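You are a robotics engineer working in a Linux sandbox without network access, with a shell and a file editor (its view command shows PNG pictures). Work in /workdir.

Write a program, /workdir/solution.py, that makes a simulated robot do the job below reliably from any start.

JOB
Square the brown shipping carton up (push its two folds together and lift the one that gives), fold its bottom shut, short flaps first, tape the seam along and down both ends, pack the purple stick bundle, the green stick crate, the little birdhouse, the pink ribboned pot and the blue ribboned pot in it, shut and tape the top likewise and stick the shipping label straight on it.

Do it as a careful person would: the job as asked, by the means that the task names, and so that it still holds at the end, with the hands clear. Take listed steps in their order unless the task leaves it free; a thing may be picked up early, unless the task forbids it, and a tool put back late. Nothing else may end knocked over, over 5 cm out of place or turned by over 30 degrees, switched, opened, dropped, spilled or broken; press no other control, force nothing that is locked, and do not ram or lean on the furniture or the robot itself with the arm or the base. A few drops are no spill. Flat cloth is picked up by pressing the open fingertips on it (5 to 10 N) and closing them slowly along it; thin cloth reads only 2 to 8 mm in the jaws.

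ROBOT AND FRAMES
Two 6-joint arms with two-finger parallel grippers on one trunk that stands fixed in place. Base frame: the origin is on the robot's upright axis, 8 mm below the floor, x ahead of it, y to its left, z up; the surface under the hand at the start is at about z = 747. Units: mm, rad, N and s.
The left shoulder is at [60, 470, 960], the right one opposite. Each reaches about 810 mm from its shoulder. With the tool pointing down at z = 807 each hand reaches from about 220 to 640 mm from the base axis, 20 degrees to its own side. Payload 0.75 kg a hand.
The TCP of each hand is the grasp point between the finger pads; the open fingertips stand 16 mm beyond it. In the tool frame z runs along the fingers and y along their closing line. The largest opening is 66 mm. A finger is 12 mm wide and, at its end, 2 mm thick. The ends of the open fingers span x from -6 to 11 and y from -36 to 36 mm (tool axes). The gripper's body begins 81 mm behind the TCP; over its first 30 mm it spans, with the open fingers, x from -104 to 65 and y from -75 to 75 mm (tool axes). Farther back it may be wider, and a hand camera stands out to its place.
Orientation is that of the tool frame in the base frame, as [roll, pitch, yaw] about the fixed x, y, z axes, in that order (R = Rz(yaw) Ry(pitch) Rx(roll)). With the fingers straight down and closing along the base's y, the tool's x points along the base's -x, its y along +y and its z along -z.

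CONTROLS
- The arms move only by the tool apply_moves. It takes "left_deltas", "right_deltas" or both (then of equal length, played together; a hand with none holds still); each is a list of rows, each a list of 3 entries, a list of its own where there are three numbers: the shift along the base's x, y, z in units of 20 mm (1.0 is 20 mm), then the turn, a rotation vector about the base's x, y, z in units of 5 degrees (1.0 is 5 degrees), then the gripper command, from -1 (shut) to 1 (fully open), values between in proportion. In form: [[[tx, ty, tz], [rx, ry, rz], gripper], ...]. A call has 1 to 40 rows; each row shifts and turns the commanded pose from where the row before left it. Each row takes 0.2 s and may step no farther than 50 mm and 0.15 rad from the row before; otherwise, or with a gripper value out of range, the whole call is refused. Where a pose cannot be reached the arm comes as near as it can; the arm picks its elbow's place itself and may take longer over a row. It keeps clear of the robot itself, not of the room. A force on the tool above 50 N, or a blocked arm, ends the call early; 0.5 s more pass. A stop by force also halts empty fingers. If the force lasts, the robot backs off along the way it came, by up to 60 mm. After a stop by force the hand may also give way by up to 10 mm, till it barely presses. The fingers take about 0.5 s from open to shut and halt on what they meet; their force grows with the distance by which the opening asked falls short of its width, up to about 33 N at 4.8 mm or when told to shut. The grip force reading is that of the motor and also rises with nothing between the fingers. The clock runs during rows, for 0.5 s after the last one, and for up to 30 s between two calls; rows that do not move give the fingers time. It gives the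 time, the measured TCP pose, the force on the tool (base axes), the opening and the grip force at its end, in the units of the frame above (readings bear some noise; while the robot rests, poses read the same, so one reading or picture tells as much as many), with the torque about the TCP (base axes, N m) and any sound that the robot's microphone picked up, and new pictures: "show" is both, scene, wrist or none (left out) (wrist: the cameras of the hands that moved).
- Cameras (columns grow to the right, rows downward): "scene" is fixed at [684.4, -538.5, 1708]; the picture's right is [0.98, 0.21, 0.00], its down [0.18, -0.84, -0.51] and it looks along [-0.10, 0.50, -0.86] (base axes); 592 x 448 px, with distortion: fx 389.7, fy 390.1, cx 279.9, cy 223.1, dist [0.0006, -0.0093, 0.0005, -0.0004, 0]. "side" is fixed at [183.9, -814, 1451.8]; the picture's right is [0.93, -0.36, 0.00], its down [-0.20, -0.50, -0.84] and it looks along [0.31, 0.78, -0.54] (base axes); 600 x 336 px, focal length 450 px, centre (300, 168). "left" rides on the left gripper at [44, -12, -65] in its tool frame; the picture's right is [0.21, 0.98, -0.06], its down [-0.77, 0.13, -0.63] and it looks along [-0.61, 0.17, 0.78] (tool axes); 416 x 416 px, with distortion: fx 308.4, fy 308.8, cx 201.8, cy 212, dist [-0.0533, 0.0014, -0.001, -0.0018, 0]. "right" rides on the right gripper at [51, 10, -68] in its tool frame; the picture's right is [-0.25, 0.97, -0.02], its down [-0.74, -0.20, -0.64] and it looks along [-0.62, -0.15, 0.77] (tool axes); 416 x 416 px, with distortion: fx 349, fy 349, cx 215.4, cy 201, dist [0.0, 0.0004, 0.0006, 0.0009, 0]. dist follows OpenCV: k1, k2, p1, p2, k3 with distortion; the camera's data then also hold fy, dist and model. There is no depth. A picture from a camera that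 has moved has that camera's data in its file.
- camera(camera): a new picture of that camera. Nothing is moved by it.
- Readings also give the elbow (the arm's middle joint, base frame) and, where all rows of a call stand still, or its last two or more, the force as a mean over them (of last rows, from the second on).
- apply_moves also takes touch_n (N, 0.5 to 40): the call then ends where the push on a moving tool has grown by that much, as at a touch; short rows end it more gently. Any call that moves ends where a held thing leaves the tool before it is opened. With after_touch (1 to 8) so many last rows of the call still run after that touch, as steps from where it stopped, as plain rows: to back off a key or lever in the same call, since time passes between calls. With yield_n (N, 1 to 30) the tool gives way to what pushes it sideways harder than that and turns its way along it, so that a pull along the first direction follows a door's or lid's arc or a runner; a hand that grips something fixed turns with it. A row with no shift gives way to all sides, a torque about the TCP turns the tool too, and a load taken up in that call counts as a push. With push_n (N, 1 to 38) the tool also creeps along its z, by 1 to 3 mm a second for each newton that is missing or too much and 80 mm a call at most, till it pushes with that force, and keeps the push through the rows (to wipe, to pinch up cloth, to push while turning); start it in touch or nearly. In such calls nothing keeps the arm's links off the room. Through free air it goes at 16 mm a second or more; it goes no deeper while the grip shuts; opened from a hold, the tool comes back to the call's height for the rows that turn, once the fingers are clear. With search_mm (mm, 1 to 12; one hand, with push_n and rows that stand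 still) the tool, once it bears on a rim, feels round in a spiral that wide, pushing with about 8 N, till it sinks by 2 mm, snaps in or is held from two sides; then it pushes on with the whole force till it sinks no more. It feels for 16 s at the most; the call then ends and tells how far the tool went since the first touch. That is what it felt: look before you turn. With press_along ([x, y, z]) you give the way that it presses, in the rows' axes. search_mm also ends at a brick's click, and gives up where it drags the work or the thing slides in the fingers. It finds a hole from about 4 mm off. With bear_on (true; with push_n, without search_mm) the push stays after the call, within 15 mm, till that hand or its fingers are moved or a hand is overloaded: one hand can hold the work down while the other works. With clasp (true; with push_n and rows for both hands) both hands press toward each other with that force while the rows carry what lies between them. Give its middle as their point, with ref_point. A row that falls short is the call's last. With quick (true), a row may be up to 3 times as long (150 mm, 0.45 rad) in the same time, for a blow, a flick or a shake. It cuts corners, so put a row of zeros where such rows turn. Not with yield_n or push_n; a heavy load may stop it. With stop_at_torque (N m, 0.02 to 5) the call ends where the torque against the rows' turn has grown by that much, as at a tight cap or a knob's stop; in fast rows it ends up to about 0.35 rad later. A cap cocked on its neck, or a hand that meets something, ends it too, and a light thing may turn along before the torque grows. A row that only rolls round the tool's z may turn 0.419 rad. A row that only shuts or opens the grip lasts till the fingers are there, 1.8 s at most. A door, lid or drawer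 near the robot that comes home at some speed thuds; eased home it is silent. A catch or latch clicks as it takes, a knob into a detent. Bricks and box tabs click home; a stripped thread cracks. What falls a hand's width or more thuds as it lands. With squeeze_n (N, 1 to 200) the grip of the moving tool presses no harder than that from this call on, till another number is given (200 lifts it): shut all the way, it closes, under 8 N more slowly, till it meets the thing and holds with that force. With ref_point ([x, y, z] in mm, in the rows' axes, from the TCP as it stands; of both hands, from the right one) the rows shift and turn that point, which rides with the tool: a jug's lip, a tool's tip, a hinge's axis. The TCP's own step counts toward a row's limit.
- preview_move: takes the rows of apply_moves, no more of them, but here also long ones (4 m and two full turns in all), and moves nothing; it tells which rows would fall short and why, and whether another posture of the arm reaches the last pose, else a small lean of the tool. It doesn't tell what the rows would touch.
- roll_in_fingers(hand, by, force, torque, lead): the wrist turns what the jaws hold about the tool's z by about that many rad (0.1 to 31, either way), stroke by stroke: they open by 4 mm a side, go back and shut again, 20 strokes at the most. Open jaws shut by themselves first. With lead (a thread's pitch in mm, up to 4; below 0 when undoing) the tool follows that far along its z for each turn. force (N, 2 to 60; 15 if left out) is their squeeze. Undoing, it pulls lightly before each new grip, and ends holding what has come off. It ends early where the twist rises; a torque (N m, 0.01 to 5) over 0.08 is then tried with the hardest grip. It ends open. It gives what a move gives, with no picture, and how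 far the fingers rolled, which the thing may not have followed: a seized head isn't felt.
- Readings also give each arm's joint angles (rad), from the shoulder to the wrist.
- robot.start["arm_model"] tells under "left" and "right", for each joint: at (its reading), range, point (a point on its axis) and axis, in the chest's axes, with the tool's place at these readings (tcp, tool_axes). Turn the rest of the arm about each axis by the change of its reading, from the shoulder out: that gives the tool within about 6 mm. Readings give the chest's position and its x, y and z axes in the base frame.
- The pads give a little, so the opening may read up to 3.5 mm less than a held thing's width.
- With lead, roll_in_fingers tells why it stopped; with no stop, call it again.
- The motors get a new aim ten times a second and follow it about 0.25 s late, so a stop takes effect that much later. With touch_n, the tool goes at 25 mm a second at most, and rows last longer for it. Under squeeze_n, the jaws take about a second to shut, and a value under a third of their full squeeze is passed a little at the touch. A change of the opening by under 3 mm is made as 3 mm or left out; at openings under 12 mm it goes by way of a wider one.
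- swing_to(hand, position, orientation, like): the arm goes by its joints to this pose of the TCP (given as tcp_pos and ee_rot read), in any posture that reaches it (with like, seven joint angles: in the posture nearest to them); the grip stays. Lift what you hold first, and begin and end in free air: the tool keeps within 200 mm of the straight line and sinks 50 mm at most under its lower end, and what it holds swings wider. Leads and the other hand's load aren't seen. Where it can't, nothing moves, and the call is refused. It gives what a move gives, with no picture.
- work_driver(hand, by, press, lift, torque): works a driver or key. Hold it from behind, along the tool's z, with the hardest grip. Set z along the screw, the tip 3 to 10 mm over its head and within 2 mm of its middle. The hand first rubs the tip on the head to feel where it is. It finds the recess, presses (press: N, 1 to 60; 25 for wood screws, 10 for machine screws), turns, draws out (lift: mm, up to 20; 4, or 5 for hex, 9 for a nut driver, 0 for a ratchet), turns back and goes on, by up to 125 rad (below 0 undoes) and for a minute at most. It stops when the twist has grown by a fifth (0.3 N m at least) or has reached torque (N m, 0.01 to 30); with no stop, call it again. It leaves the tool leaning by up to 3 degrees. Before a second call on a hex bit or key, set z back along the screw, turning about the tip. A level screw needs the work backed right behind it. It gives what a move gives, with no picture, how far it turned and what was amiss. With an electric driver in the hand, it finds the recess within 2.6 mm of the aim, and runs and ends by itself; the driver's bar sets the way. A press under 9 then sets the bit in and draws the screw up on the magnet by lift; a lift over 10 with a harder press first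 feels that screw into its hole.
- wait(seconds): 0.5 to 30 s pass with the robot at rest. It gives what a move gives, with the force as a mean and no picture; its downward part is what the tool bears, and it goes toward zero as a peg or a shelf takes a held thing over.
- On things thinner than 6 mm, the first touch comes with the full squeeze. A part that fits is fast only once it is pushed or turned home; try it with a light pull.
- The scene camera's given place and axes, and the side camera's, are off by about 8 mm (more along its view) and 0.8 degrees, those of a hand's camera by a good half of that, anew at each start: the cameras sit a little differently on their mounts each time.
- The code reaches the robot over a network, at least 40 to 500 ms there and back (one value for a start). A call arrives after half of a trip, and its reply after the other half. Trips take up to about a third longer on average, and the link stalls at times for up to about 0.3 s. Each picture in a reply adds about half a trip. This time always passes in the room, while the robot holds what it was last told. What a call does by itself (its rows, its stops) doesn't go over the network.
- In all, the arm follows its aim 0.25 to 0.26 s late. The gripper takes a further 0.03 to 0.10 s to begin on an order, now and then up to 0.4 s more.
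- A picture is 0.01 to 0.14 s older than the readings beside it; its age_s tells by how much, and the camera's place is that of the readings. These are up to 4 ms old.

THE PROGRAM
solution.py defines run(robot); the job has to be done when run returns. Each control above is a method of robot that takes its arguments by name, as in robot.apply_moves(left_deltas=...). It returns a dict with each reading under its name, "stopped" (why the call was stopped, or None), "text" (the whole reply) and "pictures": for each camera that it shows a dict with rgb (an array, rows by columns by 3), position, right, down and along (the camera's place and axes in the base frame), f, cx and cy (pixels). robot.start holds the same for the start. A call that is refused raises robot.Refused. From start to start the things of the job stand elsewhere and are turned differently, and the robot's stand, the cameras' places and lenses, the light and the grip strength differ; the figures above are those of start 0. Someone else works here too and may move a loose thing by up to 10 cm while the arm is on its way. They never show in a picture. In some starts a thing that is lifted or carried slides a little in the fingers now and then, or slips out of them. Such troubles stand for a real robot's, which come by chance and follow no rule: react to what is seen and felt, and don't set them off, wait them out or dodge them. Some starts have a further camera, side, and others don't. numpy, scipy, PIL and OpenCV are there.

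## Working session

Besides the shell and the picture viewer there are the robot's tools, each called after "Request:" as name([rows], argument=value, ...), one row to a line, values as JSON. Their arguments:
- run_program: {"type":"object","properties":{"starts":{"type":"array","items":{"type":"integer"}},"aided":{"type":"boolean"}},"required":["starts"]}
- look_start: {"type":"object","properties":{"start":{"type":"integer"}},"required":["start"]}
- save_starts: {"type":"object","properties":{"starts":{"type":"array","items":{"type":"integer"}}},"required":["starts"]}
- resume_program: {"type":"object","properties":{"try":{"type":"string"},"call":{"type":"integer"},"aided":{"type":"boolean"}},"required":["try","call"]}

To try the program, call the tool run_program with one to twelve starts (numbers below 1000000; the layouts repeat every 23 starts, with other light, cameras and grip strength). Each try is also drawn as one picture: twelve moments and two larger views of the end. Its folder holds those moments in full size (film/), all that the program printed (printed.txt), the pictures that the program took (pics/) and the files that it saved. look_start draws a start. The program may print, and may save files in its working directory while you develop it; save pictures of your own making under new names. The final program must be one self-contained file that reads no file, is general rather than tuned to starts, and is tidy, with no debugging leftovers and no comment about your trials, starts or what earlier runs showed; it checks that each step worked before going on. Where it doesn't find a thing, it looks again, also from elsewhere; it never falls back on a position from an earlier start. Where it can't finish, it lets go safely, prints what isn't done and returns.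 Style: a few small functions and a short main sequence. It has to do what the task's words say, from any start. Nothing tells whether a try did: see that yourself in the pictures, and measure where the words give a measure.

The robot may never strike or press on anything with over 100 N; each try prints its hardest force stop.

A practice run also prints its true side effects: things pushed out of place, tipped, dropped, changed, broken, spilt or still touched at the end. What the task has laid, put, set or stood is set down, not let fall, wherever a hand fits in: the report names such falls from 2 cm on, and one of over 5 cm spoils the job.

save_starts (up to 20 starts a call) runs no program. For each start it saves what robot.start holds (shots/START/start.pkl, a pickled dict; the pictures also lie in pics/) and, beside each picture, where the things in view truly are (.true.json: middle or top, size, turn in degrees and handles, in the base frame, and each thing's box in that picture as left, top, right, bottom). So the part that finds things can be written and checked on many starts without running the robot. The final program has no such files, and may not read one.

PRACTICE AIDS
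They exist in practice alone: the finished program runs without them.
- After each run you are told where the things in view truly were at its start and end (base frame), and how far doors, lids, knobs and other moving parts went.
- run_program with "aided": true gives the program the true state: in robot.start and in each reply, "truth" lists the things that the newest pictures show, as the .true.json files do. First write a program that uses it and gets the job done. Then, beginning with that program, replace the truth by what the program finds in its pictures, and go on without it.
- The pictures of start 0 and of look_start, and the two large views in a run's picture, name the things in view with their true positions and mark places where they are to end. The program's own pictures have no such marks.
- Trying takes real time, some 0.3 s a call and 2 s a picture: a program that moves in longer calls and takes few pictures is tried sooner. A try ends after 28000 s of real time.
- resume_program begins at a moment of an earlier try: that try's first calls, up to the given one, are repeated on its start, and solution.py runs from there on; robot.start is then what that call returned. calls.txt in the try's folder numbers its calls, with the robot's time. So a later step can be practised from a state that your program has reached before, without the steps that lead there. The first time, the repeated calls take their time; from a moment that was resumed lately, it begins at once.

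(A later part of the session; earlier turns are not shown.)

View /workdir/tmp/m.png

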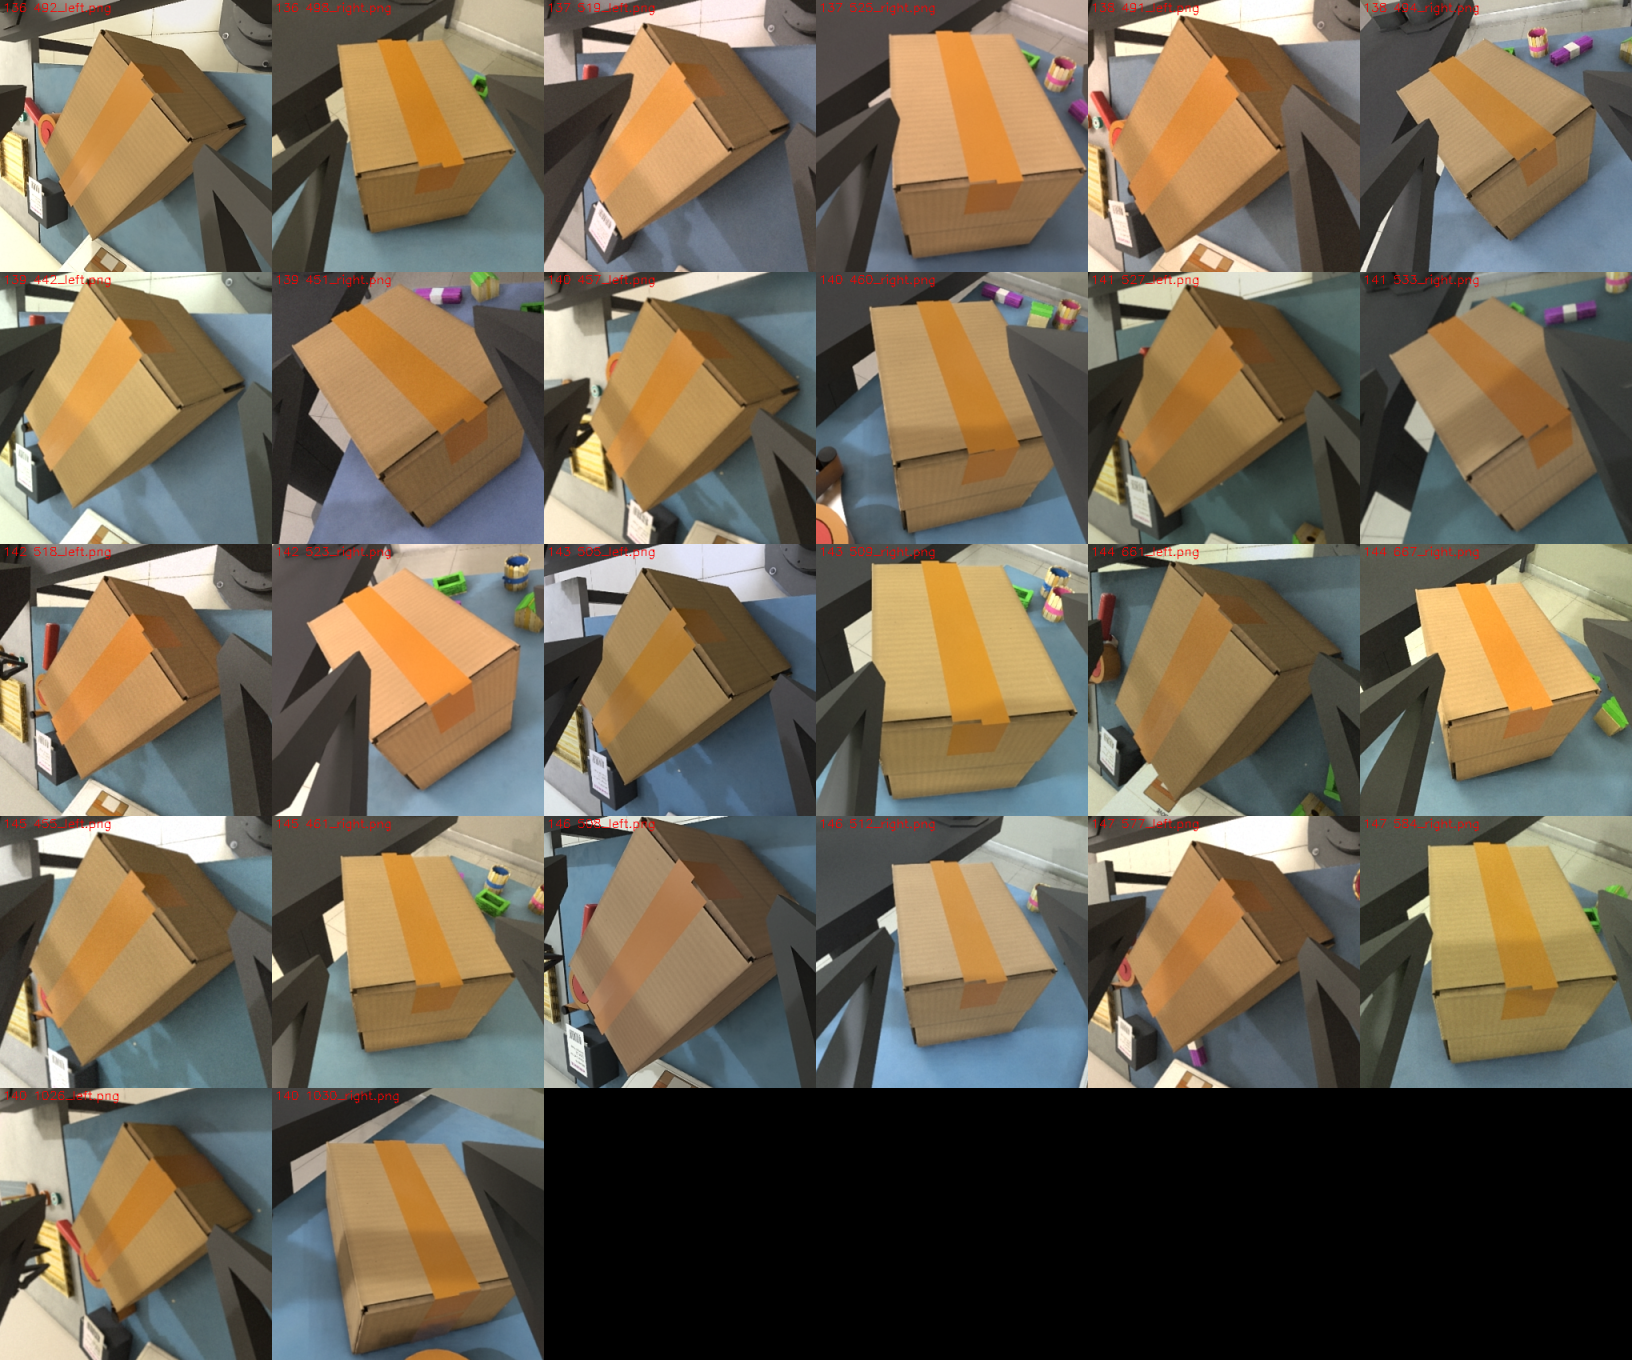

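Request:
run_program(starts=[148,149,150,151,152,153,154,155,156,157,158])

```text
start 148: the program ran to its end; ended at 2257 s after 1114 calls; force stops 0; side effects: none; picture: runs/170_start148/film.png
truly, at the start (base frame, mm): brown shipping carton middle [439.0, 58.0, 747.0], turned -91.0 degrees; purple stick bundle middle [347.0, 356.0, 757.0], turned 67.0 degrees; brown shipping carton inside top [395.0, 59.0, 833.0], turned -91.0 degrees; green stick crate middle [499.0, 278.0, 761.0], turned -31.0 degrees; little birdhouse middle [406.0, 254.0, 776.0], turned 35.0 degrees; pink ribboned pot middle [663.0, 344.0, 775.0], turned 87.0 degrees; blue ribboned pot middle [325.0, 216.0, 775.0], turned -178.0 degrees; shipping label middle [692.0, -323.0, 820.0], turned -94.0 degrees; brown shipping carton back bottom flap middle [342.0, -110.0, 756.0], turned to 0.0 degrees (shut 90.0, open 0.0); brown shipping carton back wall middle [436.0, -111.0, 756.0], turned to 178.0 degrees (shut 90.0, open 0.0); brown shipping carton front bottom flap middle [345.0, 60.0, 747.0], turned to 0.0 degrees (shut 90.0, open 0.0); brown shipping carton left bottom flap middle [350.0, 95.0, 753.0], turned to 0.0 degrees (shut 90.0, open 0.0); brown shipping carton left wall middle [440.0, 94.0, 753.0], turned to 2.0 degrees (shut 90.0, open 0.0); brown shipping carton back top flap middle [530.0, -113.0, 756.0], turned to 0.0 degrees (shut 90.0, open 0.0); brown shipping carton front top flap middle [533.0, 57.0, 747.0], turned to 0.0 degrees (shut 90.0, open 0.0); brown shipping carton left top flap middle [530.0, 92.0, 753.0], turned to 0.0 degrees (shut 90.0, open 0.0)
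truly, at the end (base frame, mm): brown shipping carton middle [451.0, 19.0, 797.0], turned -41.0 degrees; purple stick bundle middle [447.0, -58.0, 764.0], turned -11.0 degrees; brown shipping carton inside top [394.0, -47.0, 753.0], turned -41.0 degrees; green stick crate middle [341.0, -20.0, 768.0], turned -179.0 degrees; little birdhouse middle [423.0, -120.0, 783.0], turned 92.0 degrees; pink ribboned pot middle [352.0, -74.0, 781.0], turned -29.0 degrees; blue ribboned pot middle [414.0, -8.0, 781.0], turned -14.0 degrees; shipping label middle [364.0, -69.0, 850.0], turned 50.0 degrees; red tape gun middle [469.0, -326.0, 774.0], turned -22.0 degrees; teal satin reel middle [442.0, -565.0, 753.0], turned -66.0 degrees; brown shipping carton back top flap middle [367.0, -81.0, 848.0], turned to 90.2 degrees (shut 90.0, open 0.0); brown shipping carton back wall middle [339.0, -114.0, 797.0], turned to 90.8 degrees (shut 90.0, open 0.0); orange satin reel middle [504.0, -621.0, 753.0], turned -86.0 degrees
truly, parts that move: brown shipping carton back bottom flap turns from 90 (shut) to 0 (open) degrees: 0 at the start, -4.6 to 90.3 on the way, 90 at the end; brown shipping carton back wall turns from 90 (shut) to 0 (open) degrees: 178 at the start, 90.7 to 178 on the way, 90.8 at the end; brown shipping carton front bottom flap turns from 90 (shut) to 0 (open) degrees: 0 at the start, 0 to 90.3 on the way, 90 at the end; brown shipping carton left bottom flap turns from 90 (shut) to 0 (open) degrees: 0 at the start, 0 to 100.5 on the way, 89.7 at the end; brown shipping carton left wall turns from 90 (shut) to 0 (open) degrees: 2 at the start, 2 to 89.3 on the way, 89.2 at the end; brown shipping carton back top flap turns from 90 (shut) to 0 (open) degrees: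 0 at the start, -81.9 to 90.3 on the way, 90.2 at the end; brown shipping carton front top flap turns from 90 (shut) to 0 (open) degrees: 0 at the start, -87.8 to 90.3 on the way, 90.2 at the end; brown shipping carton left top flap turns from 90 (shut) to 0 (open) degrees: 0 at the start, -78.4 to 98.9 on the way, 89.9 at the end
The carton is packed, taped and labelled.

start 149: the program ran to its end; ended at 2386 s after 1100 calls; force stops 0; side effects: none; picture: runs/170_start149/film.png
truly, at the start (base frame, mm): brown shipping carton middle [464.0, 151.0, 738.0], turned -89.0 degrees; purple stick bundle middle [642.0, 385.0, 748.0], turned 125.0 degrees; brown shipping carton inside top [420.0, 150.0, 825.0], turned -89.0 degrees; green stick crate middle [304.0, 442.0, 752.0], turned -93.0 degrees; little birdhouse middle [466.0, 471.0, 767.0], turned -131.0 degrees; pink ribboned pot middle [507.0, 379.0, 767.0], turned -117.0 degrees; blue ribboned pot middle [675.0, 170.0, 767.0], turned -46.0 degrees; shipping label middle [673.0, -260.0, 811.0], turned -89.0 degrees; brown shipping carton back bottom flap middle [374.0, -21.0, 748.0], turned to 0.0 degrees (shut 90.0, open 0.0); brown shipping carton back wall middle [468.0, -19.0, 748.0], turned to 178.0 degrees (shut 90.0, open 0.0); brown shipping carton front bottom flap middle [370.0, 149.0, 738.0], turned to 0.0 degrees (shut 90.0, open 0.0); brown shipping carton left bottom flap middle [373.0, 184.0, 745.0], turned to 0.0 degrees (shut 90.0, open 0.0); brown shipping carton back top flap middle [562.0, -17.0, 748.0], turned to 0.0 degrees (shut 90.0, open 0.0); brown shipping carton left wall middle [463.0, 186.0, 745.0], turned to 2.0 degrees (shut 90.0, open 0.0);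 red tape gun middle [432.0, -258.0, 765.0], turned 48.0 degrees; brown shipping carton front top flap middle [558.0, 153.0, 738.0], turned to 0.0 degrees (shut 90.0, open 0.0)
truly, at the end (base frame, mm): brown shipping carton middle [444.0, 14.0, 789.0], turned -45.0 degrees; purple stick bundle middle [428.0, -58.0, 755.0], turned 162.0 degrees; brown shipping carton inside top [382.0, -47.0, 744.0], turned -45.0 degrees; green stick crate middle [317.0, -22.0, 759.0], turned -2.0 degrees; little birdhouse middle [394.0, 3.0, 773.0], turned 46.0 degrees; pink ribboned pot middle [430.0, -110.0, 774.0], turned -177.0 degrees; blue ribboned pot middle [346.0, -84.0, 770.0], turned -130.0 degrees; shipping label middle [356.0, -71.0, 841.0], turned 47.0 degrees; teal satin reel middle [465.0, -466.0, 744.0], turned -89.0 degrees; orange satin reel middle [472.0, -544.0, 744.0], turned -89.0 degrees; red tape gun middle [451.0, -282.0, 765.0], turned 48.0 degrees; brown shipping carton back top flap middle [353.0, -80.0, 839.0], turned to 90.1 degrees (shut 90.0, open 0.0); brown shipping carton back wall middle [322.0, -110.0, 789.0], turned to 90.9 degrees (shut 90.0, open 0.0); ribbon post middle [469.0, -649.0, 790.0], turned -89.0 degrees
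truly, parts that move: brown shipping carton back bottom flap turns from 90 (shut) to 0 (open) degrees: 0 at the start, -4.1 to 90.3 on the way, 90 at the end; brown shipping carton back wall turns from 90 (shut) to 0 (open) degrees: 178 at the start, 90.7 to 178 on the way, 90.9 at the end; brown shipping carton front bottom flap turns from 90 (shut) to 0 (open) degrees: 0 at the start, 0 to 90.3 on the way, 90 at the end; brown shipping carton left bottom flap turns from 90 (shut) to 0 (open) degrees: 0 at the start, 0 to 94 on the way, 89.7 at the end; brown shipping carton back top flap turns from 90 (shut) to 0 (open) degrees: 0 at the start, -81.1 to 90.3 on the way, 90.1 at the end; brown shipping carton left wall turns from 90 (shut) to 0 (open) degrees: 2 at the start, 2 to 89.3 on the way, 89.1 at the end; brown shipping carton front top flap turns from 90 (shut) to 0 (open) degrees: 0 at the start, -77.7 to 90.3 on the way, 90.1 at the end; brown shipping carton left top flap turns from 90 (shut) to 0 (open) degrees: 0 at the start, -75 to 94.5 on the way, 89.9 at the end
The carton is packed, taped and labelled.

start 150: the program ran to its end; ended at 2465 s after 1071 calls; force stops 0; side effects: none; picture: runs/170_start150/film.png
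truly, at the start (base frame, mm): brown shipping carton middle [411.0, -45.0, 736.0], turned -89.0 degrees; purple stick bundle middle [348.0, 142.0, 747.0], turned -1.0 degrees; brown shipping carton inside top [366.0, -46.0, 823.0], turned -89.0 degrees; green stick crate middle [478.0, 143.0, 751.0], turned 172.0 degrees; little birdhouse middle [693.0, 225.0, 766.0], turned 152.0 degrees; pink ribboned pot middle [613.0, 133.0, 765.0], turned 163.0 degrees; blue ribboned pot middle [479.0, 244.0, 765.0], turned -62.0 degrees; shipping label middle [658.0, -421.0, 810.0], turned -87.0 degrees; brown shipping carton front bottom flap middle [317.0, -46.0, 736.0], turned to 0.0 degrees (shut 90.0, open 0.0); brown shipping carton left bottom flap middle [320.0, -11.0, 743.0], turned to 0.0 degrees (shut 90.0, open 0.0); brown shipping carton back bottom flap middle [318.0, -216.0, 746.0], turned to 0.0 degrees (shut 90.0, open 0.0); brown shipping carton left wall middle [410.0, -10.0, 743.0], turned to 2.0 degrees (shut 90.0, open 0.0); brown shipping carton back wall middle [412.0, -215.0, 746.0], turned to 178.0 degrees (shut 90.0, open 0.0); brown shipping carton left top flap middle [500.0, -9.0, 743.0], turned to 0.0 degrees (shut 90.0, open 0.0); brown shipping carton front top flap middle [505.0, -44.0, 736.0], turned to 0.0 degrees (shut 90.0, open 0.0); brown shipping carton back top flap middle [506.0, -214.0, 746.0], turned to 0.0 degrees (shut 90.0, open 0.0)
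truly, at the end (base frame, mm): brown shipping carton middle [440.0, 18.0, 787.0], turned -41.0 degrees; purple stick bundle middle [391.0, -70.0, 753.0], turned 109.0 degrees; brown shipping carton inside top [383.0, -48.0, 742.0], turned -41.0 degrees; green stick crate middle [316.0, -12.0, 758.0], turned -28.0 degrees; little birdhouse middle [465.0, -82.0, 773.0], turned 152.0 degrees; pink ribboned pot middle [337.0, -77.0, 771.0], turned 114.0 degrees; blue ribboned pot middle [365.0, 22.0, 772.0], turned -8.0 degrees; shipping label middle [352.0, -72.0, 839.0], turned 49.0 degrees; red tape gun middle [424.0, -463.0, 764.0], turned 43.0 degrees; brown shipping carton back top flap middle [356.0, -82.0, 837.0], turned to 90.2 degrees (shut 90.0, open 0.0); teal satin reel middle [408.0, -674.0, 743.0], turned -93.0 degrees; brown shipping carton back wall middle [327.0, -114.0, 787.0], turned to 90.6 degrees (shut 90.0, open 0.0)
truly, parts that move: brown shipping carton front bottom flap turns from 90 (shut) to 0 (open) degrees: 0 at the start, 0 to 90.3 on the way, 90 at the end; brown shipping carton left bottom flap turns from 90 (shut) to 0 (open) degrees: 0 at the start, -0.1 to 98.5 on the way, 89.7 at the end; brown shipping carton back bottom flap turns from 90 (shut) to 0 (open) degrees: 0 at the start, -4.4 to 90.3 on the way, 90 at the end; brown shipping carton left wall turns from 90 (shut) to 0 (open) degrees: 2 at the start, 2 to 93.7 on the way, 89.4 at the end; brown shipping carton back wall turns from 90 (shut) to 0 (open) degrees: 178 at the start, 86.3 to 178 on the way, 90.6 at the end; brown shipping carton left top flap turns from 90 (shut) to 0 (open) degrees: 0 at the start, -78.3 to 97.2 on the way, 89.9 at the end; brown shipping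 carton front top flap turns from 90 (shut) to 0 (open) degrees: 0 at the start, -83.9 to 90.3 on the way, 90.2 at the end; brown shipping carton back top flap turns from 90 (shut) to 0 (open) degrees: 0 at the start, -85.5 to 90.3 on the way, 90.2 at the end
The carton is packed, taped and labelled.

start 151: the program ran to its end; ended at 2344 s after 1089 calls; force stops 0; side effects: none; picture: runs/170_start151/film.png
truly, at the start (base frame, mm): brown shipping carton middle [444.0, 91.0, 750.0], turned -79.0 degrees; purple stick bundle middle [652.0, 373.0, 760.0], turned 122.0 degrees; brown shipping carton inside top [400.0, 83.0, 837.0], turned -79.0 degrees; green stick crate middle [414.0, 322.0, 764.0], turned -8.0 degrees; little birdhouse middle [365.0, 420.0, 779.0], turned -122.0 degrees; pink ribboned pot middle [509.0, 396.0, 779.0], turned 141.0 degrees; blue ribboned pot middle [548.0, 270.0, 779.0], turned -89.0 degrees; shipping label middle [711.0, -287.0, 824.0], turned -47.0 degrees; brown shipping carton back bottom flap middle [384.0, -93.0, 760.0], turned to 0.0 degrees (shut 90.0, open 0.0); brown shipping carton front bottom flap middle [352.0, 74.0, 750.0], turned to 0.0 degrees (shut 90.0, open 0.0); brown shipping carton right bottom flap middle [394.0, -127.0, 753.0], turned to -0.0 degrees (shut 90.0, open 0.0); brown shipping carton left bottom flap middle [349.0, 109.0, 757.0], turned to 0.0 degrees (shut 90.0, open 0.0); brown shipping carton back wall middle [476.0, -75.0, 760.0], turned to 178.0 degrees (shut 90.0, open 0.0); brown shipping carton left wall middle [438.0, 126.0, 757.0], turned to 2.0 degrees (shut 90.0, open 0.0); brown shipping carton back top flap middle [568.0, -58.0, 760.0], turned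 to 0.0 degrees (shut 90.0, open 0.0); brown shipping carton front top flap middle [536.0, 109.0, 750.0], turned to 0.0 degrees (shut 90.0, open 0.0)
truly, at the end (base frame, mm): brown shipping carton middle [443.0, 7.0, 801.0], turned -42.0 degrees; purple stick bundle middle [374.0, -68.0, 766.0], turned 77.0 degrees; brown shipping carton inside top [384.0, -58.0, 756.0], turned -42.0 degrees; green stick crate middle [436.0, -72.0, 771.0], turned -13.0 degrees; pink ribboned pot middle [416.0, -128.0, 786.0], turned 54.0 degrees; blue ribboned pot middle [314.0, -63.0, 786.0], turned -60.0 degrees; shipping label middle [356.0, -88.0, 853.0], turned 49.0 degrees; teal satin reel middle [490.0, -508.0, 756.0], turned -84.0 degrees; red tape gun middle [450.0, -276.0, 777.0], turned 4.0 degrees; brown shipping carton back top flap middle [358.0, -92.0, 851.0], turned to 90.1 degrees (shut 90.0, open 0.0); orange satin reel middle [503.0, -585.0, 756.0], turned -84.0 degrees; brown shipping carton back wall middle [328.0, -124.0, 801.0], turned to 91.3 degrees (shut 90.0, open 0.0); brown shipping carton right top flap middle [443.0, -112.0, 848.0], turned to 89.8 degrees (shut 90.0, open 0.0)
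truly, parts that move: brown shipping carton back bottom flap turns from 90 (shut) to 0 (open) degrees: 0 at the start, -4.4 to 90.3 on the way, 90 at the end; brown shipping carton front bottom flap turns from 90 (shut) to 0 (open) degrees: 0 at the start, 0 to 90.3 on the way, 90 at the end; brown shipping carton right bottom flap turns from 90 (shut) to 0 (open) degrees: -0 at the start, -0 to 100.8 on the way, 89.7 at the end; brown shipping carton left bottom flap turns from 90 (shut) to 0 (open) degrees: 0 at the start, 0 to 97.4 on the way, 89.7 at the end; brown shipping carton back wall turns from 90 (shut) to 0 (open) degrees: 178 at the start, 91.1 to 178 on the way, 91.3 at the end; brown shipping carton left wall turns from 90 (shut) to 0 (open) degrees: 2 at the start, 2 to 88.9 on the way, 88.7 at the end; brown shipping carton back top flap turns from 90 (shut) to 0 (open) degrees: 0 at the start, -83.2 to 90.3 on the way, 90.1 at the end; brown shipping carton front top flap turns from 90 (shut) to 0 (open) degrees: 0 at the start, -83.6 to 90.3 on the way, 90.1 at the end
The carton is packed, taped and labelled.

start 152: the program ran to its end; ended at 2308 s after 1113 calls; force stops 0; side effects: none; picture: runs/170_start152/film.png
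truly, at the start (base frame, mm): brown shipping carton middle [386.0, 37.0, 732.0], turned -91.0 degrees; purple stick bundle middle [316.0, 257.0, 742.0], turned -125.0 degrees; brown shipping carton inside top [341.0, 38.0, 819.0], turned -91.0 degrees; green stick crate middle [396.0, 263.0, 746.0], turned -105.0 degrees; little birdhouse middle [528.0, 343.0, 761.0], turned 27.0 degrees; pink ribboned pot middle [372.0, 377.0, 761.0], turned 89.0 degrees; blue ribboned pot middle [613.0, 141.0, 761.0], turned -29.0 degrees; shipping label middle [611.0, -391.0, 806.0], turned -98.0 degrees; brown shipping carton back wall middle [382.0, -132.0, 742.0], turned to 178.0 degrees (shut 90.0, open 0.0); brown shipping carton left wall middle [387.0, 72.0, 739.0], turned to 2.0 degrees (shut 90.0, open 0.0); brown shipping carton front bottom flap middle [292.0, 40.0, 732.0], turned to 0.0 degrees (shut 90.0, open 0.0); brown shipping carton back bottom flap middle [288.0, -130.0, 742.0], turned to 0.0 degrees (shut 90.0, open 0.0); brown shipping carton left bottom flap middle [297.0, 75.0, 739.0], turned to 0.0 degrees (shut 90.0, open 0.0); brown shipping carton front top flap middle [479.0, 35.0, 732.0], turned to 0.0 degrees (shut 90.0, open 0.0); brown shipping carton back top flap middle [475.0, -135.0, 742.0], turned to 0.0 degrees (shut 90.0, open 0.0); brown shipping carton left top flap middle [476.0, 70.0, 739.0], turned to 0.0 degrees (shut 90.0, open 0.0)
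truly, at the end (base frame, mm): brown shipping carton middle [450.0, 14.0, 783.0], turned -45.0 degrees; purple stick bundle middle [381.0, -56.0, 749.0], turned 76.0 degrees; brown shipping carton inside top [389.0, -47.0, 738.0], turned -45.0 degrees; green stick crate middle [445.0, -64.0, 754.0], turned 165.0 degrees; little birdhouse middle [337.0, 17.0, 769.0], turned -45.0 degrees; pink ribboned pot middle [319.0, -49.0, 768.0], turned -46.0 degrees; shipping label middle [355.0, -70.0, 835.0], turned 45.0 degrees; red tape gun middle [387.0, -358.0, 759.0], turned -5.0 degrees; teal satin reel middle [299.0, -553.0, 738.0], turned -82.0 degrees; orange satin reel middle [349.0, -615.0, 738.0], turned -96.0 degrees; brown shipping carton back top flap middle [360.0, -81.0, 833.0], turned to 90.1 degrees (shut 90.0, open 0.0); brown shipping carton back wall middle [330.0, -111.0, 783.0], turned to 91.0 degrees (shut 90.0, open 0.0); brown shipping carton right top flap middle [445.0, -104.0, 830.0], turned to 89.9 degrees (shut 90.0, open 0.0); ribbon post middle [333.0, -719.0, 784.0], turned -96.0 degrees
truly, parts that move: brown shipping carton back wall turns from 90 (shut) to 0 (open) degrees: 178 at the start, 90.8 to 178 on the way, 91 at the end; brown shipping carton left wall turns from 90 (shut) to 0 (open) degrees: 2 at the start, 2 to 89.2 on the way, 89 at the end; brown shipping carton front bottom flap turns from 90 (shut) to 0 (open) degrees: 0 at the start, 0 to 90.3 on the way, 90 at the end; brown shipping carton back bottom flap turns from 90 (shut) to 0 (open) degrees: 0 at the start, -3.9 to 90.3 on the way, 90 at the end; brown shipping carton left bottom flap turns from 90 (shut) to 0 (open) degrees: 0 at the start, -0.5 to 94.9 on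 the way, 89.7 at the end; brown shipping carton front top flap turns from 90 (shut) to 0 (open) degrees: 0 at the start, -80.3 to 90.3 on the way, 90.1 at the end; brown shipping carton back top flap turns from 90 (shut) to 0 (open) degrees: 0 at the start, -80.8 to 90.3 on the way, 90.1 at the end; brown shipping carton left top flap turns from 90 (shut) to 0 (open) degrees: 0 at the start, -76.1 to 94 on the way, 89.9 at the end
The carton is packed, taped and labelled.

start 153: the program ran to its end; ended at 2608 s after 1170 calls; force stops 0; side effects: none; picture: runs/170_start153/film.png
truly, at the start (base frame, mm): brown shipping carton middle [430.0, 166.0, 739.0], turned -83.0 degrees; purple stick bundle middle [391.0, 466.0, 749.0], turned -142.0 degrees; brown shipping carton inside top [385.0, 161.0, 825.0], turned -83.0 degrees; green stick crate middle [623.0, 100.0, 753.0], turned -50.0 degrees; little birdhouse middle [326.0, 334.0, 768.0], turned 167.0 degrees; pink ribboned pot middle [628.0, 271.0, 767.0], turned -175.0 degrees; blue ribboned pot middle [523.0, 345.0, 767.0], turned 66.0 degrees; shipping label middle [676.0, -223.0, 812.0], turned -83.0 degrees; brown shipping carton back bottom flap middle [356.0, -13.0, 749.0], turned to 0.0 degrees (shut 90.0, open 0.0); brown shipping carton back wall middle [449.0, -2.0, 749.0], turned to 178.0 degrees (shut 90.0, open 0.0); brown shipping carton front bottom flap middle [336.0, 156.0, 739.0], turned to 0.0 degrees (shut 90.0, open 0.0); brown shipping carton left bottom flap middle [336.0, 191.0, 746.0], turned to 0.0 degrees (shut 90.0, open 0.0); brown shipping carton back top flap middle [542.0, 8.0, 749.0], turned to 0.0 degrees (shut 90.0, open 0.0); brown shipping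 carton left wall middle [426.0, 201.0, 746.0], turned to 2.0 degrees (shut 90.0, open 0.0); brown shipping carton front top flap middle [523.0, 177.0, 739.0], turned to 0.0 degrees (shut 90.0, open 0.0); brown shipping carton left top flap middle [515.0, 212.0, 746.0], turned to 0.0 degrees (shut 90.0, open 0.0)
truly, at the end (base frame, mm): brown shipping carton middle [447.0, 120.0, 789.0], turned -40.0 degrees; purple stick bundle middle [383.0, 46.0, 756.0], turned 80.0 degrees; brown shipping carton inside top [391.0, 54.0, 745.0], turned -40.0 degrees; green stick crate middle [451.0, 34.0, 760.0], turned -10.0 degrees; little birdhouse middle [337.0, 112.0, 775.0], turned 139.0 degrees; pink ribboned pot middle [319.0, 49.0, 775.0], turned 49.0 degrees; blue ribboned pot middle [420.0, -19.0, 775.0], turned -16.0 degrees; shipping label middle [365.0, 28.0, 842.0], turned 50.0 degrees; teal satin reel middle [446.0, -472.0, 745.0], turned -117.0 degrees; brown shipping carton left top flap middle [333.0, 105.0, 836.0], turned to 89.8 degrees (shut 90.0, open 0.0); red tape gun middle [452.0, -236.0, 766.0], turned 2.0 degrees; brown shipping carton left wall middle [299.0, 132.0, 789.0], turned to 88.8 degrees (shut 90.0, open 0.0); orange satin reel middle [517.0, -543.0, 745.0], turned -124.0 degrees; brown shipping carton front top flap middle [419.0, 87.0, 840.0], turned to 90.1 degrees (shut 90.0, open 0.0); ribbon post middle [510.0, -630.0, 791.0], turned -83.0 degrees
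truly, parts that move: brown shipping carton back bottom flap turns from 90 (shut) to 0 (open) degrees: 0 at the start, -4 to 90.3 on the way, 90 at the end; brown shipping carton back wall turns from 90 (shut) to 0 (open) degrees: 178 at the start, 91.2 to 178 on the way, 91.2 at the end; brown shipping carton front bottom flap turns from 90 (shut) to 0 (open) degrees: 0 at the start, 0 to 90.3 on the way, 90 at the end; brown shipping carton left bottom flap turns from 90 (shut) to 0 (open) degrees: 0 at the start, 0 to 93.2 on the way, 89.7 at the end; brown shipping carton back top flap turns from 90 (shut) to 0 (open) degrees: 0 at the start, -79.9 to 90.3 on the way, 90.1 at the end; brown shipping carton left wall turns from 90 (shut) to 0 (open) degrees: 2 at the start, 2 to 88.8 on the way, 88.8 at the end; brown shipping carton front top flap turns from 90 (shut) to 0 (open) degrees: 0 at the start, -80.9 to 90.3 on the way, 90.1 at the end; brown shipping carton left top flap turns from 90 (shut) to 0 (open) degrees: 0 at the start, -72.9 to 95.1 on the way, 89.8 at the end
The carton is packed, taped and labelled.

start 154: the program ran to its end; ended at 2584 s after 1116 calls; force stops 0; side effects: none; picture: runs/170_start154/film.png
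truly, at the start (base frame, mm): brown shipping carton middle [384.0, 20.0, 739.0], turned -96.0 degrees; purple stick bundle middle [402.0, 236.0, 749.0], turned 18.0 degrees; brown shipping carton inside top [339.0, 25.0, 826.0], turned -96.0 degrees; green stick crate middle [511.0, 323.0, 753.0], turned 30.0 degrees; little birdhouse middle [654.0, 341.0, 768.0], turned 2.0 degrees; pink ribboned pot middle [608.0, 270.0, 768.0], turned 102.0 degrees; blue ribboned pot middle [604.0, 122.0, 768.0], turned -81.0 degrees; shipping label middle [721.0, -366.0, 812.0], turned -83.0 degrees; brown shipping carton back wall middle [365.0, -149.0, 749.0], turned to 178.0 degrees (shut 90.0, open 0.0); brown shipping carton back top flap middle [458.0, -159.0, 749.0], turned to 0.0 degrees (shut 90.0, open 0.0); brown shipping carton back bottom flap middle [272.0, -138.0, 749.0], turned to 0.0 degrees (shut 90.0, open 0.0); brown shipping carton front top flap middle [477.0, 10.0, 739.0], turned to 0.0 degrees (shut 90.0, open 0.0); brown shipping carton left wall middle [388.0, 55.0, 746.0], turned to 2.0 degrees (shut 90.0, open 0.0); brown shipping carton left top flap middle [477.0, 45.0, 746.0], turned to 0.0 degrees (shut 90.0, open 0.0); brown shipping carton front bottom flap middle [290.0, 30.0, 739.0], turned to 0.0 degrees (shut 90.0, open 0.0); brown shipping carton left bottom flap middle [298.0, 65.0, 746.0], turned to 0.0 degrees (shut 90.0, open 0.0)
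truly, at the end (base frame, mm): brown shipping carton middle [442.0, 22.0, 790.0], turned -44.0 degrees; purple stick bundle middle [342.0, -6.0, 756.0], turned -45.0 degrees; brown shipping carton inside top [381.0, -40.0, 745.0], turned -44.0 degrees; green stick crate middle [434.0, -53.0, 760.0], turned -16.0 degrees; little birdhouse middle [378.0, 27.0, 775.0], turned 44.0 degrees; pink ribboned pot middle [309.0, -42.0, 775.0], turned 48.0 degrees; blue ribboned pot middle [407.0, -113.0, 775.0], turned -131.0 degrees; shipping label middle [348.0, -61.0, 842.0], turned 46.0 degrees; red tape gun middle [432.0, -374.0, 766.0], turned 22.0 degrees; teal satin reel middle [394.0, -588.0, 745.0], turned -94.0 degrees; orange satin reel middle [394.0, -666.0, 745.0], turned -94.0 degrees; brown shipping carton back top flap middle [352.0, -73.0, 840.0], turned to 90.2 degrees (shut 90.0, open 0.0); brown shipping carton back wall middle [322.0, -104.0, 790.0], turned to 90.6 degrees (shut 90.0, open 0.0); brown shipping carton right top flap middle [438.0, -96.0, 836.0], turned to 89.9 degrees (shut 90.0, open 0.0)
truly, parts that move: brown shipping carton back wall turns from 90 (shut) to 0 (open) degrees: 178 at the start, 90.5 to 178 on the way, 90.6 at the end; brown shipping carton back top flap turns from 90 (shut) to 0 (open) degrees: 0 at the start, -81.9 to 90.3 on the way, 90.2 at the end; brown shipping carton back bottom flap turns from 90 (shut) to 0 (open) degrees: 0 at the start, -4.2 to 90.3 on the way, 90 at the end; brown shipping carton front top flap turns from 90 (shut) to 0 (open) degrees: 0 at the start, -85 to 90.3 on the way, 90.2 at the end; brown shipping carton left wall turns from 90 (shut) to 0 (open) degrees: 2 at the start, 2 to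 89.5 on the way, 89.4 at the end; brown shipping carton left top flap turns from 90 (shut) to 0 (open) degrees: 0 at the start, -79.5 to 96.4 on the way, 89.9 at the end; brown shipping carton front bottom flap turns from 90 (shut) to 0 (open) degrees: 0 at the start, -0.7 to 90.3 on the way, 90 at the end; brown shipping carton left bottom flap turns from 90 (shut) to 0 (open) degrees: 0 at the start, -0.6 to 96.6 on the way, 89.7 at the end
The carton is packed, taped and labelled.

start 155: the program ran to its end; ended at 2332 s after 1115 calls; force stops 0; side effects: none; picture: runs/170_start155/film.png
truly, at the start (base frame, mm): brown shipping carton middle [445.0, 88.0, 736.0], turned -83.0 degrees; purple stick bundle middle [526.0, 286.0, 747.0], turned 154.0 degrees; brown shipping carton inside top [400.0, 82.0, 823.0], turned -83.0 degrees; green stick crate middle [582.0, 342.0, 751.0], turned 142.0 degrees; little birdhouse middle [645.0, 234.0, 766.0], turned 29.0 degrees; pink ribboned pot middle [732.0, 263.0, 765.0], turned 120.0 degrees; blue ribboned pot middle [416.0, 310.0, 765.0], turned 159.0 degrees; shipping label middle [658.0, -364.0, 810.0], turned -120.0 degrees; brown shipping carton back bottom flap middle [372.0, -92.0, 746.0], turned to 0.0 degrees (shut 90.0, open 0.0); brown shipping carton right bottom flap middle [380.0, -127.0, 739.0], turned to -0.0 degrees (shut 90.0, open 0.0); brown shipping carton front bottom flap middle [351.0, 76.0, 736.0], turned to 0.0 degrees (shut 90.0, open 0.0); brown shipping carton back wall middle [465.0, -81.0, 746.0], turned to 178.0 degrees (shut 90.0, open 0.0); brown shipping carton left bottom flap middle [351.0, 112.0, 743.0], turned to 0.0 degrees (shut 90.0, open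 0.0); brown shipping carton right wall middle [469.0, -116.0, 739.0], turned to 2.0 degrees (shut 90.0, open 0.0); brown shipping carton left wall middle [440.0, 123.0, 743.0], turned to 2.0 degrees (shut 90.0, open 0.0); brown shipping carton back top flap middle [558.0, -70.0, 746.0], turned to 0.0 degrees (shut 90.0, open 0.0)
truly, at the end (base frame, mm): brown shipping carton middle [446.0, 16.0, 787.0], turned -39.0 degrees; purple stick bundle middle [361.0, -31.0, 754.0], turned 141.0 degrees; brown shipping carton inside top [392.0, -52.0, 743.0], turned -39.0 degrees; green stick crate middle [456.0, -72.0, 758.0], turned 170.0 degrees; little birdhouse middle [402.0, -4.0, 772.0], turned 144.0 degrees; pink ribboned pot middle [382.0, -106.0, 771.0], turned 23.0 degrees; blue ribboned pot middle [322.0, -63.0, 772.0], turned -150.0 degrees; shipping label middle [360.0, -80.0, 840.0], turned 53.0 degrees; red tape gun middle [416.0, -338.0, 764.0], turned 1.0 degrees; teal satin reel middle [429.0, -553.0, 743.0], turned -94.0 degrees; orange satin reel middle [429.0, -632.0, 743.0], turned -94.0 degrees; brown shipping carton back top flap middle [367.0, -89.0, 838.0], turned to 90.2 degrees (shut 90.0, open 0.0); brown shipping carton back wall middle [341.0, -122.0, 787.0], turned to 91.2 degrees (shut 90.0, open 0.0); brown shipping carton right top flap middle [454.0, -103.0, 834.0], turned to 89.9 degrees (shut 90.0, open 0.0)
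truly, parts that move: brown shipping carton back bottom flap turns from 90 (shut) to 0 (open) degrees: 0 at the start, -4 to 90.3 on the way, 90 at the end; brown shipping carton right bottom flap turns from 90 (shut) to 0 (open) degrees: -0 at the start, -0 to 97.7 on the way, 89.7 at the end; brown shipping carton front bottom flap turns from 90 (shut) to 0 (open) degrees: 0 at the start, -0.5 to 90.3 on the way, 90 at the end; brown shipping carton back wall turns from 90 (shut) to 0 (open) degrees: 178 at the start, 91.2 to 178 on the way, 91.2 at the end; brown shipping carton left bottom flap turns from 90 (shut) to 0 (open) degrees: 0 at the start, 0 to 94.8 on the way, 89.7 at the end; brown shipping carton right wall turns from 90 (shut) to 0 (open) degrees: 2 at the start, 2 to 88.8 on the way, 88.8 at the end; brown shipping carton left wall turns from 90 (shut) to 0 (open) degrees: 2 at the start, 2 to 88.8 on the way, 88.8 at the end; brown shipping carton back top flap turns from 90 (shut) to 0 (open) degrees: 0 at the start, -82.4 to 90.3 on the way, 90.2 at the end
The carton is packed, taped and labelled.

start 156: the program ran to its end; ended at 2189 s after 1058 calls; force stops 0; side effects: none; picture: runs/170_start156/film.png
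truly, at the start (base frame, mm): purple stick bundle middle [492.0, 294.0, 747.0], turned 3.0 degrees; brown shipping carton inside top [412.0, 100.0, 824.0], turned -116.0 degrees; green stick crate middle [344.0, 274.0, 751.0], turned 174.0 degrees; little birdhouse middle [615.0, 180.0, 766.0], turned -106.0 degrees; pink ribboned pot middle [515.0, 364.0, 766.0], turned 72.0 degrees; blue ribboned pot middle [405.0, 358.0, 766.0], turned 121.0 degrees; shipping label middle [586.0, -337.0, 810.0], turned -110.0 degrees; brown shipping carton back bottom flap middle [294.0, -32.0, 747.0], turned to 0.0 degrees (shut 90.0, open 0.0); brown shipping carton back wall middle [379.0, -72.0, 747.0], turned to 178.0 degrees (shut 90.0, open 0.0); brown shipping carton front bottom flap middle [368.0, 121.0, 737.0], turned to 0.0 degrees (shut 90.0, open 0.0); brown shipping carton left bottom flap middle [386.0, 151.0, 744.0], turned to 0.0 degrees (shut 90.0, open 0.0); brown shipping carton back top flap middle [463.0, -113.0, 747.0], turned to 0.0 degrees (shut 90.0, open 0.0); brown shipping carton left wall middle [468.0, 112.0, 744.0], turned to 2.0 degrees (shut 90.0, open 0.0); brown shipping carton front top flap middle [537.0, 40.0, 737.0], turned to 0.0 degrees (shut 90.0, open 0.0); brown shipping carton left top flap middle [549.0, 73.0, 744.0], turned to 0.0 degrees (shut 90.0, open 0.0); red tape gun middle [366.0, -332.0, 764.0], turned -50.0 degrees
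truly, at the end (base frame, mm): brown shipping carton middle [456.0, 14.0, 787.0], turned -41.0 degrees; purple stick bundle middle [449.0, -54.0, 754.0], turned -12.0 degrees; brown shipping carton inside top [399.0, -51.0, 743.0], turned -41.0 degrees; green stick crate middle [335.0, -30.0, 758.0], turned 3.0 degrees; little birdhouse middle [413.0, 9.0, 773.0], turned -41.0 degrees; pink ribboned pot middle [450.0, -110.0, 773.0], turned 15.0 degrees; blue ribboned pot middle [367.0, -84.0, 769.0], turned 21.0 degrees; shipping label middle [361.0, -81.0, 840.0], turned 49.0 degrees; red tape gun middle [367.0, -334.0, 764.0], turned -50.0 degrees; teal satin reel middle [291.0, -557.0, 743.0], turned -96.0 degrees; orange satin reel middle [287.0, -635.0, 743.0], turned -96.0 degrees; brown shipping carton back top flap middle [372.0, -85.0, 838.0], turned to 90.2 degrees (shut 90.0, open 0.0); brown shipping carton back wall middle [343.0, -118.0, 788.0], turned to 90.5 degrees (shut 90.0, open 0.0); brown shipping carton right top flap middle [459.0, -104.0, 834.0], turned to 89.9 degrees (shut 90.0, open 0.0)
truly, parts that move: brown shipping carton back bottom flap turns from 90 (shut) to 0 (open) degrees: 0 at the start, -4.9 to 90.3 on the way, 90 at the end; brown shipping carton back wall turns from 90 (shut) to 0 (open) degrees: 178 at the start, 90.4 to 178 on the way, 90.5 at the end; brown shipping carton front bottom flap turns from 90 (shut) to 0 (open) degrees: 0 at the start, 0 to 90.3 on the way, 90 at the end; brown shipping carton left bottom flap turns from 90 (shut) to 0 (open) degrees: 0 at the start, 0 to 98.9 on the way, 89.7 at the end; brown shipping carton back top flap turns from 90 (shut) to 0 (open) degrees: 0 at the start, -80.9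 to 90.3 on the way, 90.2 at the end; brown shipping carton left wall turns from 90 (shut) to 0 (open) degrees: 2 at the start, 2 to 89.6 on the way, 89.5 at the end; brown shipping carton front top flap turns from 90 (shut) to 0 (open) degrees: 0 at the start, -82.8 to 90.3 on the way, 90.1 at the end; brown shipping carton left top flap turns from 90 (shut) to 0 (open) degrees: 0 at the start, -78.5 to 95.3 on the way, 89.9 at the end
The carton is packed, taped and labelled.

start 157: the program ran to its end; ended at 2421 s after 1076 calls; force stops 0; side effects: none; picture: runs/170_start157/film.png
truly, at the start (base frame, mm): brown shipping carton middle [426.0, 81.0, 737.0], turned -95.0 degrees; purple stick bundle middle [285.0, 307.0, 747.0], turned -72.0 degrees; brown shipping carton inside top [381.0, 85.0, 824.0], turned -95.0 degrees; green stick crate middle [371.0, 316.0, 751.0], turned -141.0 degrees; little birdhouse middle [620.0, -34.0, 766.0], turned -118.0 degrees; pink ribboned pot middle [599.0, 199.0, 766.0], turned 133.0 degrees; blue ribboned pot middle [535.0, 296.0, 766.0], turned -168.0 degrees; shipping label middle [673.0, -326.0, 811.0], turned -99.0 degrees; brown shipping carton back bottom flap middle [318.0, -80.0, 747.0], turned to 0.0 degrees (shut 90.0, open 0.0); brown shipping carton back wall middle [411.0, -88.0, 747.0], turned to 178.0 degrees (shut 90.0, open 0.0); brown shipping carton left wall middle [428.0, 116.0, 744.0], turned to 2.0 degrees (shut 90.0, open 0.0); brown shipping carton left bottom flap middle [339.0, 124.0, 744.0], turned to 0.0 degrees (shut 90.0, open 0.0); brown shipping carton left top flap middle [518.0, 109.0, 744.0], turned to 0.0 degrees (shut 90.0, open 0.0); brown shipping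 carton back top flap middle [505.0, -96.0, 747.0], turned to 0.0 degrees (shut 90.0, open 0.0); brown shipping carton front bottom flap middle [332.0, 89.0, 737.0], turned to 0.0 degrees (shut 90.0, open 0.0); brown shipping carton front top flap middle [519.0, 74.0, 737.0], turned to 0.0 degrees (shut 90.0, open 0.0)
truly, at the end (base frame, mm): brown shipping carton middle [443.0, 15.0, 788.0], turned -43.0 degrees; purple stick bundle middle [350.0, -20.0, 754.0], turned -44.0 degrees; brown shipping carton inside top [384.0, -49.0, 743.0], turned -43.0 degrees; little birdhouse middle [440.0, -33.0, 773.0], turned -132.0 degrees; pink ribboned pot middle [381.0, 19.0, 773.0], turned -121.0 degrees; blue ribboned pot middle [312.0, -56.0, 773.0], turned 58.0 degrees; shipping label middle [356.0, -79.0, 841.0], turned 50.0 degrees; red tape gun middle [431.0, -341.0, 764.0], turned 0.0 degrees; teal satin reel middle [398.0, -612.0, 743.0], turned -121.0 degrees; brown shipping carton back top flap middle [356.0, -83.0, 838.0], turned to 90.2 degrees (shut 90.0, open 0.0); brown shipping carton back wall middle [327.0, -115.0, 788.0], turned to 90.8 degrees (shut 90.0, open 0.0); brown shipping carton right top flap middle [442.0, -103.0, 835.0], turned to 89.9 degrees (shut 90.0, open 0.0); orange satin reel middle [442.0, -655.0, 743.0], turned -88.0 degrees
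truly, parts that move: brown shipping carton back bottom flap turns from 90 (shut) to 0 (open) degrees: 0 at the start, -4 to 90.3 on the way, 90 at the end; brown shipping carton back wall turns from 90 (shut) to 0 (open) degrees: 178 at the start, 90.5 to 178 on the way, 90.8 at the end; brown shipping carton left wall turns from 90 (shut) to 0 (open) degrees: 2 at the start, 2 to 89.5 on the way, 89.2 at the end; brown shipping carton left bottom flap turns from 90 (shut) to 0 (open) degrees: 0 at the start, -0.4 to 92.8 on the way, 89.7 at the end; brown shipping carton left top flap turns from 90 (shut) to 0 (open) degrees: 0 at the start, -75.2 to 93.4 on the way, 89.9 at the end; brown shipping carton back top flap turns from 90 (shut) to 0 (open) degrees: 0 at the start, -79.8 to 90.3 on the way, 90.2 at the end; brown shipping carton front bottom flap turns from 90 (shut) to 0 (open) degrees: 0 at the start, 0 to 90.3 on the way, 90 at the end; brown shipping carton front top flap turns from 90 (shut) to 0 (open) degrees: 0 at the start, -84.5 to 90.3 on the way, 90.1 at the end
The carton is packed, taped and labelled.

start 158: the program ran to its end; ended at 2733 s after 1230 calls; force stops 0; side effects: none; picture: runs/170_start158/film.png
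truly, at the start (base frame, mm): brown shipping carton middle [458.0, 158.0, 749.0], turned -87.0 degrees; purple stick bundle middle [251.0, 405.0, 759.0], turned -99.0 degrees; brown shipping carton inside top [413.0, 156.0, 836.0], turned -87.0 degrees; green stick crate middle [340.0, 338.0, 763.0], turned -150.0 degrees; little birdhouse middle [537.0, 339.0, 778.0], turned 109.0 degrees; pink ribboned pot middle [451.0, 423.0, 778.0], turned -64.0 degrees; blue ribboned pot middle [614.0, 267.0, 778.0], turned 35.0 degrees; shipping label middle [663.0, -253.0, 823.0], turned -84.0 degrees; brown shipping carton back bottom flap middle [373.0, -17.0, 759.0], turned to 0.0 degrees (shut 90.0, open 0.0); brown shipping carton back wall middle [467.0, -12.0, 759.0], turned to 178.0 degrees (shut 90.0, open 0.0); brown shipping carton front bottom flap middle [364.0, 153.0, 749.0], turned to 0.0 degrees (shut 90.0, open 0.0); brown shipping carton back top flap middle [560.0, -7.0, 759.0], turned to 0.0 degrees (shut 90.0, open 0.0); brown shipping carton left bottom flap middle [366.0, 188.0, 756.0], turned to 0.0 degrees (shut 90.0, open 0.0); red tape gun middle [426.0, -252.0, 776.0], turned 37.0 degrees; brown shipping carton left wall middle [456.0, 193.0, 756.0], turned to 2.0 degrees (shut 90.0, open 0.0); brown shipping carton front top flap middle [551.0, 163.0, 749.0], turned to 0.0 degrees (shut 90.0, open 0.0)
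truly, at the end (base frame, mm): brown shipping carton middle [451.0, 120.0, 800.0], turned -46.0 degrees; purple stick bundle middle [357.0, 94.0, 766.0], turned 134.0 degrees; brown shipping carton inside top [388.0, 60.0, 755.0], turned -46.0 degrees; green stick crate middle [444.0, 46.0, 770.0], turned -17.0 degrees; little birdhouse middle [391.0, 129.0, 785.0], turned -136.0 degrees; pink ribboned pot middle [320.0, 61.0, 785.0], turned -36.0 degrees; blue ribboned pot middle [413.0, -16.0, 785.0], turned -54.0 degrees; shipping label middle [356.0, 34.0, 852.0], turned 44.0 degrees; teal satin reel middle [475.0, -478.0, 755.0], turned -84.0 degrees; red tape gun middle [423.0, -250.0, 776.0], turned 38.0 degrees; brown shipping carton left top flap middle [335.0, 116.0, 847.0], turned to 89.9 degrees (shut 90.0, open 0.0); brown shipping carton left wall middle [305.0, 147.0, 800.0], turned to 89.1 degrees (shut 90.0, open 0.0); orange satin reel middle [489.0, -555.0, 755.0], turned -84.0 degrees; brown shipping carton front top flap middle [420.0, 90.0, 850.0], turned to 90.1 degrees (shut 90.0, open 0.0); ribbon post middle [496.0, -660.0, 801.0], turned -84.0 degrees
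truly, parts that move: brown shipping carton back bottom flap turns from 90 (shut) to 0 (open) degrees: 0 at the start, -4 to 90.3 on the way, 90 at the end; brown shipping carton back wall turns from 90 (shut) to 0 (open) degrees: 178 at the start, 90.7 to 178 on the way, 90.9 at the end; brown shipping carton front bottom flap turns from 90 (shut) to 0 (open) degrees: 0 at the start, 0 to 90.3 on the way, 90 at the end; brown shipping carton back top flap turns from 90 (shut) to 0 (open) degrees: 0 at the start, -81.1 to 90.3 on the way, 90.2 at the end; brown shipping carton left bottom flap turns from 90 (shut) to 0 (open) degrees: 0 at the start, -0.1 to 92.2 on the way, 89.7 at the end; brown shipping carton left wall turns from 90 (shut) to 0 (open) degrees: 2 at the start, 2 to 89.3 on the way, 89.1 at the end; brown shipping carton front top flap turns from 90 (shut) to 0 (open) degrees: 0 at the start, -80.7 to 90.3 on the way, 90.1 at the end; brown shipping carton left top flap turns from 90 (shut) to 0 (open) degrees: 0 at the start, -76 to 93.6 on the way, 89.9 at the end
The carton is packed, taped and labelled.
```

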